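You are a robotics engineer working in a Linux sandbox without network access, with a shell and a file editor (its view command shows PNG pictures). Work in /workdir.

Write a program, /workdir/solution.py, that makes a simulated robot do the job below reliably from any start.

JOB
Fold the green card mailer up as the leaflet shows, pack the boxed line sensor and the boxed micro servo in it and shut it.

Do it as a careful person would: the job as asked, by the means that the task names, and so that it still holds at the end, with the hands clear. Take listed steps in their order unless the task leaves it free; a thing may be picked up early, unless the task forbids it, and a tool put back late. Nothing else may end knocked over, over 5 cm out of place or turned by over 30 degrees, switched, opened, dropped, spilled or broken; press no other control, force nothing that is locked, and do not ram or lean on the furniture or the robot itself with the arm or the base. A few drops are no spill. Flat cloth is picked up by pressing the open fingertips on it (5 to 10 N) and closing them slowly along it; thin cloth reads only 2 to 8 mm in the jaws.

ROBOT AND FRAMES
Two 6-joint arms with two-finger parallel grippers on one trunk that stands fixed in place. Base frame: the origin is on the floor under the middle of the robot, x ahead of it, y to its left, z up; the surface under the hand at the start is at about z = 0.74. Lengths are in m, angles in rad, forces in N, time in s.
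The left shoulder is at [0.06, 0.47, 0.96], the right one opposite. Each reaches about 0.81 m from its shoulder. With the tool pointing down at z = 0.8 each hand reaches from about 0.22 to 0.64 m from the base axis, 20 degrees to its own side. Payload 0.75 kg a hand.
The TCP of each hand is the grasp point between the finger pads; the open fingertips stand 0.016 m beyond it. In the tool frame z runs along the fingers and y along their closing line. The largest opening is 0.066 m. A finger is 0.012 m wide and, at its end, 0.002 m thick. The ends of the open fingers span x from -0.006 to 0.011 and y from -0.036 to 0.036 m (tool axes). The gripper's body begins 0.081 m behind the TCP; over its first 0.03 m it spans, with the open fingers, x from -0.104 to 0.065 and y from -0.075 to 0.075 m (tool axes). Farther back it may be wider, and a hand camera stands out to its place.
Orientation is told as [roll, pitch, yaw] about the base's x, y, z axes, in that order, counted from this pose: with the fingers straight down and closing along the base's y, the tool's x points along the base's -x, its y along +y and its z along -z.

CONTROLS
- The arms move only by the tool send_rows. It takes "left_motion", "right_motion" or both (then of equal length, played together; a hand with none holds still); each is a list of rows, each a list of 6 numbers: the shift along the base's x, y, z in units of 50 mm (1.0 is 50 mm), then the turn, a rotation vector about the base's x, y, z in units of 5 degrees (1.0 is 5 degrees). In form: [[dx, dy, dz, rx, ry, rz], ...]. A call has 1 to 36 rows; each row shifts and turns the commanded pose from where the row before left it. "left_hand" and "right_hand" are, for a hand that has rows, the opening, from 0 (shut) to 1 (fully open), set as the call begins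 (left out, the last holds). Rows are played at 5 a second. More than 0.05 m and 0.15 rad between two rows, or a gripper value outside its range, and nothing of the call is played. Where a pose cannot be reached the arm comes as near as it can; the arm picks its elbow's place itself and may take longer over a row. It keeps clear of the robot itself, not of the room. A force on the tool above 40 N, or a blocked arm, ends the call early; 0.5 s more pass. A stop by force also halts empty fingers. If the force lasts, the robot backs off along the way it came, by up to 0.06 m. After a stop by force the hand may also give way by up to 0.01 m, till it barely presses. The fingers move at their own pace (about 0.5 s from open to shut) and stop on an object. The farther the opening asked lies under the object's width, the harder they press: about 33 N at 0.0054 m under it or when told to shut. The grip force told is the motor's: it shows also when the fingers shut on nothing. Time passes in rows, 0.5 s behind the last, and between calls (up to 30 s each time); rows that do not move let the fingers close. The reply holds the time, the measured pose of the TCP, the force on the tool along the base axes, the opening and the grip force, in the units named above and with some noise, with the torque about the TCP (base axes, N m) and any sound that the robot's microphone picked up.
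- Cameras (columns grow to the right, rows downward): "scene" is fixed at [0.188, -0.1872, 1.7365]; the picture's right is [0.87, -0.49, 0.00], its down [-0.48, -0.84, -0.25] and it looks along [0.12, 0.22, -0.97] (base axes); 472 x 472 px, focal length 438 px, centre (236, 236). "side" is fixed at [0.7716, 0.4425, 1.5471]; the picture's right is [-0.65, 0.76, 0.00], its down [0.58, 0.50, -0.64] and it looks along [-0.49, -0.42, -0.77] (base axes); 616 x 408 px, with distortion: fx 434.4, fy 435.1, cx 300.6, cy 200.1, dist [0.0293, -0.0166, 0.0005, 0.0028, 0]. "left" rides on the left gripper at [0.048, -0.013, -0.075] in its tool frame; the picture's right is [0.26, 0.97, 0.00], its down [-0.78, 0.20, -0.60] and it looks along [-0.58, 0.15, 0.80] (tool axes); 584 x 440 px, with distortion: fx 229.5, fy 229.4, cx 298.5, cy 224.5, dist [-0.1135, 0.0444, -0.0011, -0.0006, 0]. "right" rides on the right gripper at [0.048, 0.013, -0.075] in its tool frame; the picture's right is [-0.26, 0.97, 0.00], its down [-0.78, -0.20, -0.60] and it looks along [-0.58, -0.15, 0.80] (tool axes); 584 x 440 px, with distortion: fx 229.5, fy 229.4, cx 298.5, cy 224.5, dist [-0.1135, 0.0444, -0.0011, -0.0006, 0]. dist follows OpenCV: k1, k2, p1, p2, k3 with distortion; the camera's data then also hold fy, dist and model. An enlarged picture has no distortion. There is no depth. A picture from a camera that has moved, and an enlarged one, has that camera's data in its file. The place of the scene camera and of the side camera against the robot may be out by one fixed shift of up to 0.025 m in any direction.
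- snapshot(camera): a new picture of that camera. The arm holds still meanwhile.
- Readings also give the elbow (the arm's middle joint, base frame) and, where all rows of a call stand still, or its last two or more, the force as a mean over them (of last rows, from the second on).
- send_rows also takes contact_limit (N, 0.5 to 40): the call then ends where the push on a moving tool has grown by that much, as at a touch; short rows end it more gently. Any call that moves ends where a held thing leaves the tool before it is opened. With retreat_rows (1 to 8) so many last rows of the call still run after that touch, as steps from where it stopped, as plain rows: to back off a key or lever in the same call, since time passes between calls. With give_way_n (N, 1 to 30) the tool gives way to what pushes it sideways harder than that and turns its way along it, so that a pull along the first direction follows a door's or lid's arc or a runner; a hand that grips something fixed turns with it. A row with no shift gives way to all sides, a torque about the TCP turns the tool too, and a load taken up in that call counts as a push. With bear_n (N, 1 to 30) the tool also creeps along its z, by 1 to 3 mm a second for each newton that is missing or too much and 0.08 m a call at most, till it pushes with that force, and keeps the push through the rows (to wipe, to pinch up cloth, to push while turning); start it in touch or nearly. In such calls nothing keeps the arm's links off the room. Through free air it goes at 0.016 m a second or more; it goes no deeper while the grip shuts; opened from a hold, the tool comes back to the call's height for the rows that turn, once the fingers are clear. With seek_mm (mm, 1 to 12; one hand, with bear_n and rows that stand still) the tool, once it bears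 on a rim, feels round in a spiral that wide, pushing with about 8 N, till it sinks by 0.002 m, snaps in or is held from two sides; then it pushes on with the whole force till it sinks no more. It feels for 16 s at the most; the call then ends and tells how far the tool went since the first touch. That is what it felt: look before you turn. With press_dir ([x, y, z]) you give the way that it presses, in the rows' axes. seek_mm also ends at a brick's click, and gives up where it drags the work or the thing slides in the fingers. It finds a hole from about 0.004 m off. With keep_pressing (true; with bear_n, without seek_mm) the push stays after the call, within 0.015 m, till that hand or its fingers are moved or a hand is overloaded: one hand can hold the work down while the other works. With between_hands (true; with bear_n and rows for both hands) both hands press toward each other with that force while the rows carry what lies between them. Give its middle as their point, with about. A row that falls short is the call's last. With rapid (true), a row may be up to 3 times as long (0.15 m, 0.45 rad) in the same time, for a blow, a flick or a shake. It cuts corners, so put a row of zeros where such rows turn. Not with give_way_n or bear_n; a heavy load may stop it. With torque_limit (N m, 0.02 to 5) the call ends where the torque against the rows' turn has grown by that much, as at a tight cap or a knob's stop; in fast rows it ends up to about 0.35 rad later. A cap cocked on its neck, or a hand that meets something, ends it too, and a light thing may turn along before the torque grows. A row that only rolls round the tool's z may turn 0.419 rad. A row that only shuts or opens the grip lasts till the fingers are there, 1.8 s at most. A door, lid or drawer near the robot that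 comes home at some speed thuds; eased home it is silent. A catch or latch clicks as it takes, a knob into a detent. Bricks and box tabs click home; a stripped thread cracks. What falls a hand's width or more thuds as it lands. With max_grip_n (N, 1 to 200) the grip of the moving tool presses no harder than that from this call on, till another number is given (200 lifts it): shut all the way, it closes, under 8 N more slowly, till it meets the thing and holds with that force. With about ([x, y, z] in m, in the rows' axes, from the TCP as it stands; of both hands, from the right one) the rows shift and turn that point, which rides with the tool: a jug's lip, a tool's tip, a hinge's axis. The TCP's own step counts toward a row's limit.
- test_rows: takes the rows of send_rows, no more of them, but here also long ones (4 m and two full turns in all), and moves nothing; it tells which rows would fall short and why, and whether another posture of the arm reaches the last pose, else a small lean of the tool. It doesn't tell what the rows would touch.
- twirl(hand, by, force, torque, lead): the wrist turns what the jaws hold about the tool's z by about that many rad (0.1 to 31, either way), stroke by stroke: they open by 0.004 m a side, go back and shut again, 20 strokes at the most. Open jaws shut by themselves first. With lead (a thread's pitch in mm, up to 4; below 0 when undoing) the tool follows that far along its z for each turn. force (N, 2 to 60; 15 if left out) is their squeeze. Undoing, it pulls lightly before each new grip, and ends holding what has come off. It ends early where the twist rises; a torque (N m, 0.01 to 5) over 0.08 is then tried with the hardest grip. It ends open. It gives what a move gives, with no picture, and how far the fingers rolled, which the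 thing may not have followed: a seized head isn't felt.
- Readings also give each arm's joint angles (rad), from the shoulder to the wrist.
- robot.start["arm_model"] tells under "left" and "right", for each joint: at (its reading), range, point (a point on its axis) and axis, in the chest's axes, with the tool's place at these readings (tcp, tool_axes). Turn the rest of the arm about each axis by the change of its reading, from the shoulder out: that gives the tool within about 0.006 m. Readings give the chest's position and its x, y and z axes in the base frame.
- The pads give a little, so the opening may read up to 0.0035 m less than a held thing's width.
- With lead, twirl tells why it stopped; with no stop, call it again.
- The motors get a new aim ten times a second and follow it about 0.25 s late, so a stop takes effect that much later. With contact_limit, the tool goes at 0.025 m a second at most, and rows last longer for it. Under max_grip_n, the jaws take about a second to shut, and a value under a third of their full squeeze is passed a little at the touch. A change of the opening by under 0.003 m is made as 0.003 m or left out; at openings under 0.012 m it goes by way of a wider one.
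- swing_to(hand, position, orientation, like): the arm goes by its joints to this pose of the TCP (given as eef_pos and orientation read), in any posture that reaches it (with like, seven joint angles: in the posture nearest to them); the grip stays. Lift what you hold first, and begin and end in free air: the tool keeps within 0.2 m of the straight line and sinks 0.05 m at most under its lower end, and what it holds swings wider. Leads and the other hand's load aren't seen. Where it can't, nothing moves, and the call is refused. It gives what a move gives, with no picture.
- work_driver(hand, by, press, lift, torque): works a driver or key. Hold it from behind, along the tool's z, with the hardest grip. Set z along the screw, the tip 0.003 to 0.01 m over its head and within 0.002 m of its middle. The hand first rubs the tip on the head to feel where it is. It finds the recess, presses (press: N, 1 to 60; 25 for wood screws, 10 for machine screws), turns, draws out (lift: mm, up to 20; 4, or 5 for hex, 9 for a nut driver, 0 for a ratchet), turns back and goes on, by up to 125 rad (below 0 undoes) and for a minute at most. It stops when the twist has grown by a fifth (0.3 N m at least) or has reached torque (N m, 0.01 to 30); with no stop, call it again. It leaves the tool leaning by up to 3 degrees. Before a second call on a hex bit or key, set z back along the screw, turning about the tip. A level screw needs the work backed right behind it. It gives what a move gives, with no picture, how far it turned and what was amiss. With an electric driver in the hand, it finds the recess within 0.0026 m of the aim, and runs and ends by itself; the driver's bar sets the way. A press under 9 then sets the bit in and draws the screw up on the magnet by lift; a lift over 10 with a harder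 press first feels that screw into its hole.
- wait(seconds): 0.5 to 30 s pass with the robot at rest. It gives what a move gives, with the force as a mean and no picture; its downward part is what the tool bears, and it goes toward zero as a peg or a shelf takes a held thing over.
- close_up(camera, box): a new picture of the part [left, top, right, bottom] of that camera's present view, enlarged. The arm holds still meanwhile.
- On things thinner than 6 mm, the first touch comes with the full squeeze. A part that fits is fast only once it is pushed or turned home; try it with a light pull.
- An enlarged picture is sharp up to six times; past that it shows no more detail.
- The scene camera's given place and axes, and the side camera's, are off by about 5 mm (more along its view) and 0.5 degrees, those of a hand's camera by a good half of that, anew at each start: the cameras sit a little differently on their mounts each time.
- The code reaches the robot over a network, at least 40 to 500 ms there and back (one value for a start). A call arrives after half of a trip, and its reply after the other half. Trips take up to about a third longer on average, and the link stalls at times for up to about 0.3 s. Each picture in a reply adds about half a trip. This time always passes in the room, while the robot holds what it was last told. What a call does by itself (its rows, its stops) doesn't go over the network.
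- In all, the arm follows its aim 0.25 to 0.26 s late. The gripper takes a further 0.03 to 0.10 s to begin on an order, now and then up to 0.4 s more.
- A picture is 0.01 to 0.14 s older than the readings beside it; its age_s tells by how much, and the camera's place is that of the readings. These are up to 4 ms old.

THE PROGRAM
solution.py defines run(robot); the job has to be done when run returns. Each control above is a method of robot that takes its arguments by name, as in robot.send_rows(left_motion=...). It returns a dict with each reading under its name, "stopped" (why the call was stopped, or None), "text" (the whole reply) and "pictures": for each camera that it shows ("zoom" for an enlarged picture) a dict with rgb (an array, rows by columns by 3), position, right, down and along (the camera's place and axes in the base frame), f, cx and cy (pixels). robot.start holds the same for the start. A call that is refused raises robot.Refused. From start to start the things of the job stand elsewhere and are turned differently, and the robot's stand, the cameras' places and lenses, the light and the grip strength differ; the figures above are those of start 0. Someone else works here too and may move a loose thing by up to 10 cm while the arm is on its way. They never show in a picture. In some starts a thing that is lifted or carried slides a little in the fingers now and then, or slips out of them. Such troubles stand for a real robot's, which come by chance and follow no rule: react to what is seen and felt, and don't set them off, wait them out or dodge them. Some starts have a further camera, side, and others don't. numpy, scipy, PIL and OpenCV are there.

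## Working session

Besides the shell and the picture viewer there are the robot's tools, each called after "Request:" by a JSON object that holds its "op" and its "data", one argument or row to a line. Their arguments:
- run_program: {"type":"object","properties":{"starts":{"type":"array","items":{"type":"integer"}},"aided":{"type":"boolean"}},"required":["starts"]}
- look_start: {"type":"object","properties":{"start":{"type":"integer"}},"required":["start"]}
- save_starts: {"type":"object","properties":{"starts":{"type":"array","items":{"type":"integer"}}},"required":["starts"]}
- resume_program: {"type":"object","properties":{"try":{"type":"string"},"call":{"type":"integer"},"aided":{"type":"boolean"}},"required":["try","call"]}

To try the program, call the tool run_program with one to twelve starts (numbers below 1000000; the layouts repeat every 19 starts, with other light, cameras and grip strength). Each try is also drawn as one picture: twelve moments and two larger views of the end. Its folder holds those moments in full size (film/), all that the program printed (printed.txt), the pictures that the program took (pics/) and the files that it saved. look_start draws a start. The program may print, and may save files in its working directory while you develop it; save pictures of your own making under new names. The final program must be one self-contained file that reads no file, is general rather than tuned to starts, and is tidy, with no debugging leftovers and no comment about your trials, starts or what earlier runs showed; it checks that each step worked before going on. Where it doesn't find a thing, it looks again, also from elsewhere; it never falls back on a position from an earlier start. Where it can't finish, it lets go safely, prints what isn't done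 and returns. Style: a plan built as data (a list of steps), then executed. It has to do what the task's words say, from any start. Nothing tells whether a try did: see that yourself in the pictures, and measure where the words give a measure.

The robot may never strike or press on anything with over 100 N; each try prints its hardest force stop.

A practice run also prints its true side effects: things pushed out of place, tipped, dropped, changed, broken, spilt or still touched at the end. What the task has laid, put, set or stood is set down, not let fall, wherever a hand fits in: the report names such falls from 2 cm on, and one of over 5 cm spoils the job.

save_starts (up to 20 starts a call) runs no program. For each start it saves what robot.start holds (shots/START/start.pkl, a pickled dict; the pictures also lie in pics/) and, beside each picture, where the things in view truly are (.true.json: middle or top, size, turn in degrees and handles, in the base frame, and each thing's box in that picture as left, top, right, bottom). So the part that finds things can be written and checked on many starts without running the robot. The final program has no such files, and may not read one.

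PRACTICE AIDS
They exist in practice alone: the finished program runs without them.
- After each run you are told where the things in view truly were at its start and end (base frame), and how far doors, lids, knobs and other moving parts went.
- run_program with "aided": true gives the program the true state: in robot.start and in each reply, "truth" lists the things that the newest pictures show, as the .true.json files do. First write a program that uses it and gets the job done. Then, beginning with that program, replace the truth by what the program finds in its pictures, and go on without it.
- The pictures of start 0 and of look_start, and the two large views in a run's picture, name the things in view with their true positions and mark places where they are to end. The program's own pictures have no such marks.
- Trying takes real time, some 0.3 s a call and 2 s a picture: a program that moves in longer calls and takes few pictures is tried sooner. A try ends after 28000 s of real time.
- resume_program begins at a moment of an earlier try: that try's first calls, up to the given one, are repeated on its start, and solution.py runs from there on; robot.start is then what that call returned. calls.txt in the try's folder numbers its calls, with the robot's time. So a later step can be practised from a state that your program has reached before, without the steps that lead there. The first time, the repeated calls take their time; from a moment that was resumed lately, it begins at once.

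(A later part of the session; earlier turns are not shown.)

```bash
cd /workdir; ls; ls f; cat SABOTAGE; cat lg.sh; wc f/*.py
```

```text
SABOTAGE
__pycache__
f
f_047
f_055
f_056
f_057
lg.sh
pics
runs
shots
solution.py
start0
w
a_base.py
b_model.py
c_vision.py
d_motion.py
dev.py
dry.py
e_job.py
ed.py
g_moves.py
h_plan.py
margins.py
mk.sh
t_cal.py
t_look.py
{"62":["underbent"],"63":["underbent"],"64":["underbent",["crease_walls",8,"stop"]],
 "65":[["shut_lid",3,"part",2],["set_front_wall",4,"stop"]],"66":[["shut_lid",3,"part",4],["raise_side",9,"stop"]],"67":[["shut_lid",3,"stop"],["roll_side",10,"stop"]],
 "68":[["pack",1,"drop",-15,190],["crease_walls",6,"stop"]],"69":[["pack",1,"drop",-10,100],["set_back_wall",5,"stop"]],"70":[["pack",2,"drop",-10,78],["set_ear",3,"stop"]],
 "71":[["pack",1,"drop",-10,30],["set_wing",4,"stop"]],"72":[["crease_tuck",3,"stop"],["crease_walls",10,"stop"]],"73":[["pack",2,"drop",-45,40],["raise_wing",5,"stop"]]}
#!/bin/bash
# lg.sh RUN_START 'from pattern' N [exclude pattern]
awk "/$2/{p=1} p" runs/$1/log.txt | grep -v -e to_lookout -e '   packed' -e "${4:-carry_tray}" | head -${3:-30} | sed -e 's/Lo9[0-9].*|/|/' -e 's/stopped in row \([0-9]*\) (\([lr]\)[a-z]* hand): the held thing.*/HT\1\2/' -e 's/stopped in row/STOP/' | cut -c1-190
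   143    775   5460 f/a_base.py
   116    684   5390 f/b_model.py
   303   1906  15685 f/c_vision.py
   197   1165  10317 f/d_motion.py
   149    598   8945 f/dev.py
    66    344   5171 f/dry.py
   251   1496  13308 f/e_job.py
     3     13    260 f/ed.py
   557   4096  30545 f/g_moves.py
   159    803   6958 f/h_plan.py
    36    137   1784 f/margins.py
    21     80   1356 f/t_cal.py
    34    148   2923 f/t_look.py
  2035  12245 108102 total
```

```bash
cd /workdir/f; cat d_motion.py e_job.py
```

```text
# ---------------------------------------------------------------------------------------------------- moving

Waypoint = namedtuple('Waypoint', 'tip axes push', defaults=[(0, 0, 0)])


class Arm:
    """One soft arm: turns true fingertip poses and pushes into the rows that bring them about."""
    STIFFNESS = np.array([43, 265, 227, 78, 37, 10.4]) * 1000
    TRAILING = np.array([5, 11.5, 5, 1, 0, 6]) / 1000
    LIMITS = np.array([(-3, -1.75, 0.3, -3, -1.8, -2.99), (3, 1.185, 3.05, 3, 2.15, 2.99)])

    def __init__(self, hand, reply):
        self.hand = hand
        self.errors = np.zeros(12)  # of the six joint readings, then of the camera's mount (shift, turn)
        self.bias = np.zeros(6)
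        self.read(reply)
        self.restart()

    def read(self, reply):
        self.joints = np.delete(reply[f'{self.hand}_joint angles'], 2)
        self.tcp = np.array(reply[f'{self.hand}_eef_pos']) * 1000 - BENCH
        self.axes = Rotation.from_euler('xyz', reply[f'{self.hand}_orientation']).as_matrix() @ np.diag([-1, 1, -1])
        self.gap = reply[f'{self.hand}_grip_width'] * 1000

    def restart(self):
        """Aim at the present pose, without any push, as the robot does after a stop."""
        self.aim, self.travel = np.r_[self.joints, 0, 0, 0], np.zeros(6)
        self.sent = self.command()

    def pose(self):
        tip, axes = tip_pose(self.hand, self.joints + self.errors[:6])
        return tip + self.tcp + self.axes @ TCP_TO_TIP - tip_pose(self.hand, self.joints)[0], axes

    def target(self):
        """The true joint angles aimed at, and the push."""
        return self.aim + np.r_[self.errors[:6], 0, 0, 0]

    def trim(self):
        """Learn from how far the hand has come to rest off its aim."""
        (tip, axes), (aim, aim_axes) = self.pose(), tip_pose(self.hand, self.target())
        self.bias += np.r_[0.7 * (tip - aim).clip(-8, 8), 0.4 * rotvec(axes @ aim_axes.T)]

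    def sag(self, q):
        tip, axes, elbow, wrist = linkage(self.hand, q)
        outward = unit((wrist - SHOULDER[self.hand]) * (1, 1, 0))
        forearm = (0.7 * (wrist - elbow) + 0.9 * (tip - axes @ (13.6, 0, 135.6) - elbow)) @ outward
        upper = forearm + 2.6 * (elbow - SHOULDER[self.hand]) @ outward
        return np.array([0, 2.0 * upper, 1.3 * forearm, 0, 0, 0]) * 9.81e-6

    def command(self):
        """The TCP pose that brings about the aim, allowing for joint friction, sag and the give under the push."""
        q, push = self.aim[:6], self.aim[6:]
        give = push @ tip_slopes(self.hand, self.target()[:6]) / self.STIFFNESS
        tip, axes = tip_pose(self.hand, (q + self.TRAILING * self.travel - self.sag(q) + give).clip(*self.LIMITS))
        axes = rot(-self.bias[3:]) @ axes
        return tip - self.bias[:3] - axes @ TCP_TO_TIP, axes

    def row(self, target):
        """The next row for send_rows on the way to this target."""
        aim = target - np.r_[self.errors[:6], 0, 0, 0]
        self.travel = (self.travel + (aim - self.aim)[:6] / 0.003).clip(-1, 1)
        self.aim = aim
        tcp, axes = self.command()
        shift, twist = tcp - self.sent[0], rotvec(axes @ self.sent[1].T)
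        share = 1 / max(1, np.linalg.norm(shift) / 49, np.linalg.norm(twist) / 0.148)
        self.sent = (self.sent[0] + share * shift, rot(share * twist) @ self.sent[1])
        return [*(share * shift / 50), *(np.degrees(share * twist) / 5)]

    def course(self, waypoints, by_joints, pieces=8):
        """Closely spaced targets through the waypoints, in straight lines or in the joints."""
        def joints(tip, axes):
            q = joints_for(self.hand, tip, axes)
            if q is None:
                raise Setback(f'the {self.hand} hand cannot reach that far')
            return q

        targets = [self.target()]
        for tip, axes, push in waypoints:
            first, last = targets[-1], np.r_[joints(tip, axes), push]
            start, start_axes = tip_pose(self.hand, first)
            for share in np.arange(1, pieces + 1) / pieces:
                targets.append(first + share * (last - first))
                if not by_joints:
                    targets[-1][:6] = joints(start + share * (tip - start),
                                             rot(share * rotvec(axes @ start_axes.T)) @ start_axes)
        return np.array(targets)

    def durations(self, targets, speed):
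        poses = [tip_pose(self.hand, target) for target in targets]
        return [max(np.linalg.norm(b[0] - a[0]) / speed, np.linalg.norm(rotvec(b[1] @ a[1].T)) / min(0.6, speed / 83),
                    change[:6].max() / min(1.0, speed / 50), change[6:].max() / min(15, speed / 2), 1e-6)
                for a, b, change in zip(poses, poses[1:], np.abs(np.diff(targets, axis=0)))]

    def camera(self, nominal, joints, errors):
        """Where the hand's camera truly is, given where the robot takes it to be."""
        (told, told_axes), (tip, axes) = tip_pose(self.hand, joints), tip_pose(self.hand, joints + errors[:6])
        return nominal._replace(eye=tip + axes @ ((nominal.eye - told) @ told_axes + errors[6:9]),
                                axes=axes @ rot(errors[9:]) @ told_axes.T @ nominal.axes)


class Rig:
    """Both arms and the cameras."""
    ROW_TIME, ROWS_PER_CALL = 0.2, 36

    def __init__(self, robot):
        self.robot = robot
        self.arms = {hand: Arm(hand, robot.start) for hand in HANDS}
        self.scene = Camera.of(robot.start['pictures']['scene'])
        self.shapes = {name: picture['rgb'].shape[1::-1] for name, picture in robot.start['pictures'].items()}
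        self.lenses = {name: Camera.of(picture) for name, picture in robot.start['pictures'].items()}
        self.mounts = {hand: ((self.lenses[hand].eye - arm.tcp) @ arm.axes, arm.axes.T @ self.lenses[hand].axes)
                       for hand, arm in self.arms.items()}
        self.clicks = 0

    def note(self, reply):
        for arm in self.arms.values():
            arm.read(reply)
        self.clicks += sum(line.count('click') for line in reply['text'].splitlines() if 'heard' in line)
        return reply

    def wait(self, seconds):
        self.note(self.robot.wait(seconds=seconds))

    def move(self, paths, speed, gaps=None, rest=0, by_joints=False, trim=False, carrying=False, **options):
        """Take the hands through their waypoints together at this speed (mm/s), then stand still for some rows."""
        count = max(map(len, paths.values()))
        paths = {hand: [Waypoint(*w) for w in path + path[-1:] * (count - len(path))] for hand, path in paths.items()}
        courses = {hand: self.arms[hand].course(path, by_joints) for hand, path in paths.items()}
        clock = np.r_[0, np.cumsum(np.max([self.arms[hand].durations(courses[hand], speed) for hand in paths], 0))]
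        ticks = np.r_[np.linspace(0, clock[-1], int(np.ceil(clock[-1] / self.ROW_TIME)) + 1)[1:], [clock[-1]] * rest]
        targets = {hand: np.column_stack([np.interp(ticks, clock, column) for column in course.T])
                   for hand, course in courses.items()}
        options.update({f'{hand}_hand': min(1.0, gap / FULL_GAP) for hand, gap in (gaps or {}).items()})
        self.play(targets, carrying, options)
        if trim:
            for hand in paths:
                self.arms[hand].trim()

    def play(self, targets, carrying, options):
        """Send the rows. Card that slides off a finger stops a call too, and with it the other hand's push;
        the push is then built up again before the move goes on."""
        rest, resumed = list(range(max(map(len, targets.values())))), 0
        while rest:
            rows = {f'{hand}_motion': [self.arms[hand].row(target) for target in course[rest[:self.ROWS_PER_CALL]]]
                    for hand, course in targets.items()}
            reply = self.note(self.robot.send_rows(**rows, **options))
            stopped = reply['stopped']
            if stopped and 'held thing' in stopped and not carrying and resumed < 6:
                resumed += 1
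                rest = rest[np.clip(int(re.search(r'row (\d+)', stopped)[1]) - 2, 0, len(rest) - 1):]
                rest = rest[:1] * 3 + rest
                for hand, arm in self.arms.items():
                    targets.setdefault(hand, np.tile(arm.target(), (rest[-1] + 1, 1)))
                    arm.restart()
            elif stopped or 'out of reach' in reply['text']:
                for hand in HANDS if stopped else targets:
                    self.arms[hand].restart()
                raise Setback(stopped or 'a pose was out of reach')
            else:
                rest = rest[self.ROWS_PER_CALL:]

    def shoot(self, name, points=None):
        """A picture without distortion, narrowed down to the points if there are any."""
        size = np.array(self.shapes[name], float)
        low, high = 0 * size, size
        if points is not None:
            camera = self.scene
            if name in HANDS:
                (tip, axes), (place, mount_axes) = self.arms[name].pose(), self.mounts[name]
                camera = self.lenses[name]._replace(eye=tip + axes @ (place - TCP_TO_TIP), axes=axes @ mount_axes)
            pixels = camera.project(points).clip(0, size)
            half = size / 2 * np.clip((np.ptp(pixels, axis=0) / size).max(), 1 / 5, 1)
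            middle = ((pixels.min(0) + pixels.max(0)) / 2).clip(half, size - half)
            low, high = middle - half, middle + half
        box = [int(round(side)) for side in (*low, *high)]
        return self.robot.close_up(camera=name, box=box)['pictures']['zoom']

    def look(self, name, points=None):
        picture = self.shoot(name, points)
        camera = Camera.of(picture)
        if name in HANDS:
            arm = self.arms[name]
            return View(arm.camera(camera, arm.joints, arm.errors), picture['rgb'])
        return View(camera._replace(eye=self.scene.eye, axes=self.scene.axes), picture['rgb'])


def mirrored(waypoint, hand):
    """A waypoint written for the left hand, as it is for the given one."""
    tip, axes, push = Waypoint(*waypoint)
    mirror = np.diag([1.0, SIGN[hand], 1.0])
    return Waypoint(mirror @ tip, mirror @ axes @ mirror, mirror @ push)


def both(*waypoints):
    return {hand: [mirrored(waypoint, hand) for waypoint in waypoints] for hand in HANDS}


# ---------------------------------------------------------------------------------------------------- the job's state

FLAT = dict.fromkeys(CREASES, 0.0)
WIDE_OPEN = dict.fromkeys(HANDS, FULL_GAP)
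LOOKOUT = ((335, 310, 210), leaning(0, 0, 0))
OTHER_LOOKOUT = ((290, 270, 260), leaning(8, -6, 25))
PART_LOOKOUTS = [((290, 300, 190), leaning(14, 0, 90)), ((330, 150, 240), leaning(12, -8, 110)),
                 ((390, 390, 200), leaning(16, 0, 70))]
SIGHTING_POSES = [((380, 190, 130), leaning(0, 12, 30)), ((420, 130, 90), leaning(-25, 20, 75)),
                  ((480, 130, 70), leaning(0, 14, 90)), ((450, 190, 60), leaning(-15, 48, 30)),
                  ((350, 110, 60), leaning(0, 35, 0)), ((390, 110, 60), leaning(-14, 17, 270)),
                  ((390, 210, 70), leaning(-4, 12, 280)), ((350, 170, 150), leaning(-10, 25, 200)),
                  ((400, 150, 120), leaning(-10, 50, 90)), ((335, 240, 210), leaning(0, 0, 0))]
LOCKED_WALL = {'outer': 89.5, 'top': 84, 'inner': 95, 'front ear': 90, 'back ear': 90}
ARM_SPREAD = np.array([0.03, 0.015, 0.015, 0.06, 0.04, 0.08] + [3] * 3 + [0.005] * 3)
Sight = namedtuple('Sight', 'hand joints nominal camera pivot weight')


class Job:
    """What is known about the mailer and the parts, and the means of finding it out."""

    def __init__(self, robot):
        self.rig = Rig(robot)
        self.pose, self.fold = None, dict(FLAT)
        self.views = []
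        self.parts = {}
        self.packed = {}
        self.clicks = Counter()
        self.tries = Counter()

    def clicked(self, side):
        """Whether both tabs of a side wall have been heard to go home."""
        return self.clicks[side] >= 2

    def limits(self):
        """The play left to the creases that the locked side walls hold."""
        limits = {f'{side} {name}': (angle, angle) for side in filter(self.clicked, HANDS)
                  for name, angle in LOCKED_WALL.items()}
        return {**limits, 'front': (82, 92), 'back': (82, 92)} if all(map(self.clicked, HANDS)) else limits

    def lid_gap(self):
        """By how many degrees the lid stands open."""
        return 180 - self.fold['back'] - self.fold['lid']

    def to_lookout(self, lookout=LOOKOUT):
        self.rig.move(both(lookout), 220, WIDE_OPEN, rest=1, by_joints=True)

    def to_work_frame(self, points):
        return np.asarray(points, float) @ turn(Z, self.pose[2]).T + (*self.pose[:2], 0)

    def to_mailer_frame(self, pose):
        return np.r_[(turn(Z, -self.pose[2]) @ (*(pose - self.pose)[:2], 0))[:2], pose[2] - self.pose[2]]

    def find_blank(self):
        """The flat blank in the scene camera, with the hands first in one place and then in another."""
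        for lookout in (LOOKOUT, OTHER_LOOKOUT, LOOKOUT):
            self.to_lookout(lookout)
            tracker = Tracker([self.rig.look('scene')], (0, 0, 0), FLAT)
            tracker.search()
            self.pose = tracker.pose
            view = self.rig.look('scene', self.surroundings(40))
            sight = sight_blank(view, self.pose, np.array([25, 25, 20, 0.01, 0.01, 0.1]))
            if sight:
                return sight[0]
        raise GiveUp('the flat mailer is nowhere to be seen')

    def calibrate(self):
        """Find the errors of both arms and of all cameras from pictures of the flat blank."""
        for _ in range(3):
            before = self.find_blank()
            guess, sights = self.pose, []
            for waypoint in SIGHTING_POSES:
                paths = both(waypoint)
                shift = np.clip(guess[1] + 0.8 * guess[2], -70, 100) * V
                self.rig.move({hand: [path[0]._replace(tip=path[0].tip + shift)] for hand, path in paths.items()}, 220,
                              rest=1, by_joints=True)
                sights += filter(None, map(self.sight_with, HANDS))
                self.adjust(sights, guess)
            view = self.rig.look('scene', self.surroundings(40))
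            after = sight_blank(view, guess, np.array([25, 25, 20, 0.01, 0.01, 0.1]))
            enough = min(Counter(sight.hand for sight in sights)[hand] for hand in HANDS) >= 5
            if enough and after and np.abs(after[0].across(CORNERS) - before.across(CORNERS)).max() < 3:
                scene = after[0].from_mailer((0, 0, -self.pose[2]))
                self.rig.scene = self.rig.scene._replace(eye=scene.eye + (*self.pose[:2], 0), axes=scene.axes)
                return
        raise GiveUp('the arms could not be measured against the mailer')

    def sight_with(self, hand):
        arm, picture = self.rig.arms[hand], self.rig.shoot(hand)
        nominal = Camera.of(picture)
        tracker = Tracker([View(arm.camera(nominal, arm.joints, arm.errors), picture['rgb'])], self.pose, FLAT)
        tracker.slide(8)
        sight = sight_blank(tracker.views[0], tracker.pose, np.array([20, 20, 20, 0.08, 0.08, 0.08]))
        if sight:
            covariance = 2 * sight[2] + np.diag([0.25] * 3 + [0.0015] * 3) ** 2
            return Sight(hand, arm.joints, nominal, *sight[:2], np.linalg.inv(np.linalg.cholesky(covariance)))

    def adjust(self, sights, guess):
        """The blank's pose and the arms' errors that best explain the sights."""
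        def misfit(x):
            rows = [np.zeros(1)]
            for hand, joints, nominal, seen, pivot, weight in sights:
                errors = x[3:15] if hand == 'left' else x[15:]
                camera = self.rig.arms[hand].camera(nominal, joints, errors).from_mailer(guess + x[:3])
                twist = camera.axes @ seen.axes.T
                rows.append(weight @ np.r_[camera.eye - pivot - twist @ (seen.eye - pivot), rotvec(twist)])
            return np.concatenate(rows)

        x = least_squares(misfit, np.r_[25, 25, 3, ARM_SPREAD, ARM_SPREAD], (1e4, 1e4, 10, 4, 3))[0]
        self.pose, self.rig.arms['left'].errors, self.rig.arms['right'].errors = guess + x[:3], x[3:15], x[15:]

    def surroundings(self, margin, *folds):
        corners = np.vstack([np.vstack(outlines(fold)) for fold in (self.fold, *folds)])
        return self.to_work_frame(np.vstack([corners + margin * way for way in (U, -U, V, -V)]))

    def survey(self, *outcomes):
        """Measure the mailer with the hands clear of it; outcomes tell how the creases just worked on may stand."""
        guesses = [{**self.fold, **outcome} for outcome in outcomes] + [self.fold]
        changed = [crease for crease in CREASES if any(crease in outcome for outcome in outcomes)]
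        for lookout, narrow, enough in ((LOOKOUT, True, 0.65), (LOOKOUT, False, 0.62), (OTHER_LOOKOUT, False, 0.55)):
            self.to_lookout(lookout)
            points = self.surroundings(30, *guesses) if narrow else None
            self.views = [self.rig.look(name, points) for name in ('scene', *HANDS)]
            fits = []
            for fold in guesses:
                tracker = Tracker(self.views, self.pose, fold, self.limits())
                if not narrow:
                    tracker.search()
                fits.append((tracker.fit(changed), tracker))
                if fits[-1][0] > 0.85:
                    break
            quality, tracker = max(fits, key=lambda fit: fit[0])
            if quality > enough:
                self.pose, self.fold = tracker.pose, tracker.fold
                return quality
        raise GiveUp('the mailer cannot be made out in the pictures')

    def follow(self, bends):
        """In the middle of a manoeuvre, with some creases bent about so: measure how far the mailer has slid."""
        fold = {**self.fold, **bends}
        points = self.surroundings(20, fold)
        tracker = Tracker([self.rig.look(name, points) for name in ('scene', *HANDS)], self.pose, fold)
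        tracker.slide()
        tracker.refine((8, 5, 3), list(bends))
        if tracker.quality() < 0.5 or np.abs(tracker.pose - self.pose).max() > 30:
            raise Setback('the mailer has slid away')
        self.pose = tracker.pose

    def glance(self):
        """With the hands about to touch it: make sure that the mailer still lies where it did."""
        tracker = Tracker([self.rig.look('scene', self.surroundings(20))], self.pose, self.fold)
        hits, misses = (count.sum() for count in tracker.tally())
        if misses > hits + 10:
            raise Setback('the mailer has been moved')

    def locate(self, part):
        """Find a part on the bench, looking from one place after another."""
        likely = 'left' if self.parts.get(part, (0, part.berth))[1] > 0 else 'right'
        for waypoint in PART_LOOKOUTS:
            for hand in (likely, OTHER[likely]):
                self.rig.move({hand: [mirrored(waypoint, hand)], OTHER[hand]: [mirrored(LOOKOUT, OTHER[hand])]}, 220,
                              WIDE_OPEN, rest=1, by_joints=True)
                for camera in (hand, 'scene'):
                    pose = find_part(self.rig.look(camera), part, (430, 260 * SIGN[hand]), 260, cell=2.5)
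                    if pose is not None:
                        self.parts[part] = pose
                        return pose
        raise GiveUp(f'the {part.name} is nowhere to be seen')

    def check_contents(self):
        """While the finished tray stands open, note where in it the parts lie. Turned-in wings may hide them."""
        if not all(map(self.clicked, HANDS)) or self.lid_gap() < 65:
            return
        if max(self.fold['left wing'], self.fold['right wing']) < 45:
            self.packed = {}
        for part in {SERVO, SENSOR} - set(self.packed):
            for view in self.views:
                pose = find_part(view, part, self.pose, 75)
                if pose is not None and (np.abs(self.to_mailer_frame(pose)[:2]) < (38, 70)).all():
                    self.packed[part] = self.to_mailer_frame(pose)
                    break

    def stowed(self, part):
        """Whether a packed part is clear of the tuck flap, the wings and the lane down the middle."""
        u, v = footprint(part, self.packed[part]).T
        return u.min() > -45 and np.abs(v).max() < 75 and (np.sign(part.berth) * (v - 4)).min() > 6

    def lane(self):
        """The v of the strip of floor between the two packed parts."""
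        servo, sensor = (footprint(part, self.packed[part])[:, 1] for part in (SERVO, SENSOR))
        return (servo.min() + sensor.max()) / 2

    def withdraw(self):
        """Let go, and draw each hand back along its fingers, up, and out to its side."""
        paths, gaps = {}, {}
        for hand, arm in self.rig.arms.items():
            tip, axes = arm.pose()
            paths[hand] = [(tip, axes)] * 2
            if abs(tip[1]) < 280 or tip[2] < 120:
                back = tip - 80 * axes[:, 2]
                aside = np.array([min(tip[0], 440), max(SIGN[hand] * back[1], 200) * SIGN[hand], max(tip[2], 170)])
                if joints_for(hand, back, axes) is None:
                    back = tip + (-15, 30 * SIGN[hand], 40)
                paths[hand] = [(back, axes), (aside, axes)]
            gaps[hand] = max(arm.gap + 12, 30) if arm.gap > 1 else 8
        self.rig.move({hand: [self.rig.arms[hand].pose()] for hand in HANDS}, 60, gaps, rest=3, max_grip_n=FULL_GRIP)
        self.rig.move(paths, 100)


class Site:
    """The mailer's frame for a manoeuvre. These are written with the left hand at work on the mailer's left side
    and the right hand holding; for the right hand the site mirrors them."""

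    def __init__(self, job, hand, attempt):
        self.job, self.rig, self.attempt = job, job.rig, attempt
        self.hand = hand or ('left' if job.pose[1] > 0 else 'right')
        self.arm = job.rig.arms[self.hand]
        self.pinned_at = job.pose

    def bend(self, crease):
        return self.job.fold[crease if crease in PANELS else f'{self.hand} {crease}']

    def place(self, waypoint, hand):
        """The working hand follows the mailer when it slides; the holding hand keeps its place."""
        tip, axes, push = mirrored(waypoint, self.hand)
        x, y, yaw = self.job.pose if hand == self.hand else self.pinned_at
        heading = turn(Z, yaw)
        return Waypoint(heading @ tip + (x, y, 0), heading @ axes, heading @ push)

    def holding_at(self):
        tip = self.rig.arms[OTHER[self.hand]].pose()[0] - (*self.pinned_at[:2], 0)
        return turn(Z, -self.pinned_at[2]) @ tip * (1, SIGN[self.hand], 1)

    def move(self, speed, work=(), hold=(), gap=None, hold_gap=None, **options):
        roles = ((self.hand, work, gap), (OTHER[self.hand], hold, hold_gap))
        paths = {hand: [self.place(waypoint, hand) for waypoint in path] for hand, path, _ in roles if path}
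        self.rig.move(paths, speed, {hand: width for hand, _, width in roles if width is not None}, **options)

    def approach(self, work=(), hold=(), gap=None, hold_gap=None):
        """Swing in from the lookout and check on the mailer once more."""
        self.move(200, work, hold, gap, hold_gap, by_joints=True)
        self.job.glance()

    def make_up(self, waypoint):
        """If the working hand has fallen short of a waypoint, aim that much beyond it."""
        aim = self.place(waypoint, self.hand)
        short = aim.tip - self.arm.pose()[0]
        if np.linalg.norm(short) > 1.5:
            self.rig.move({self.hand: [aim._replace(tip=aim.tip + short.clip(-12, 12))]}, 30, rest=1)
```

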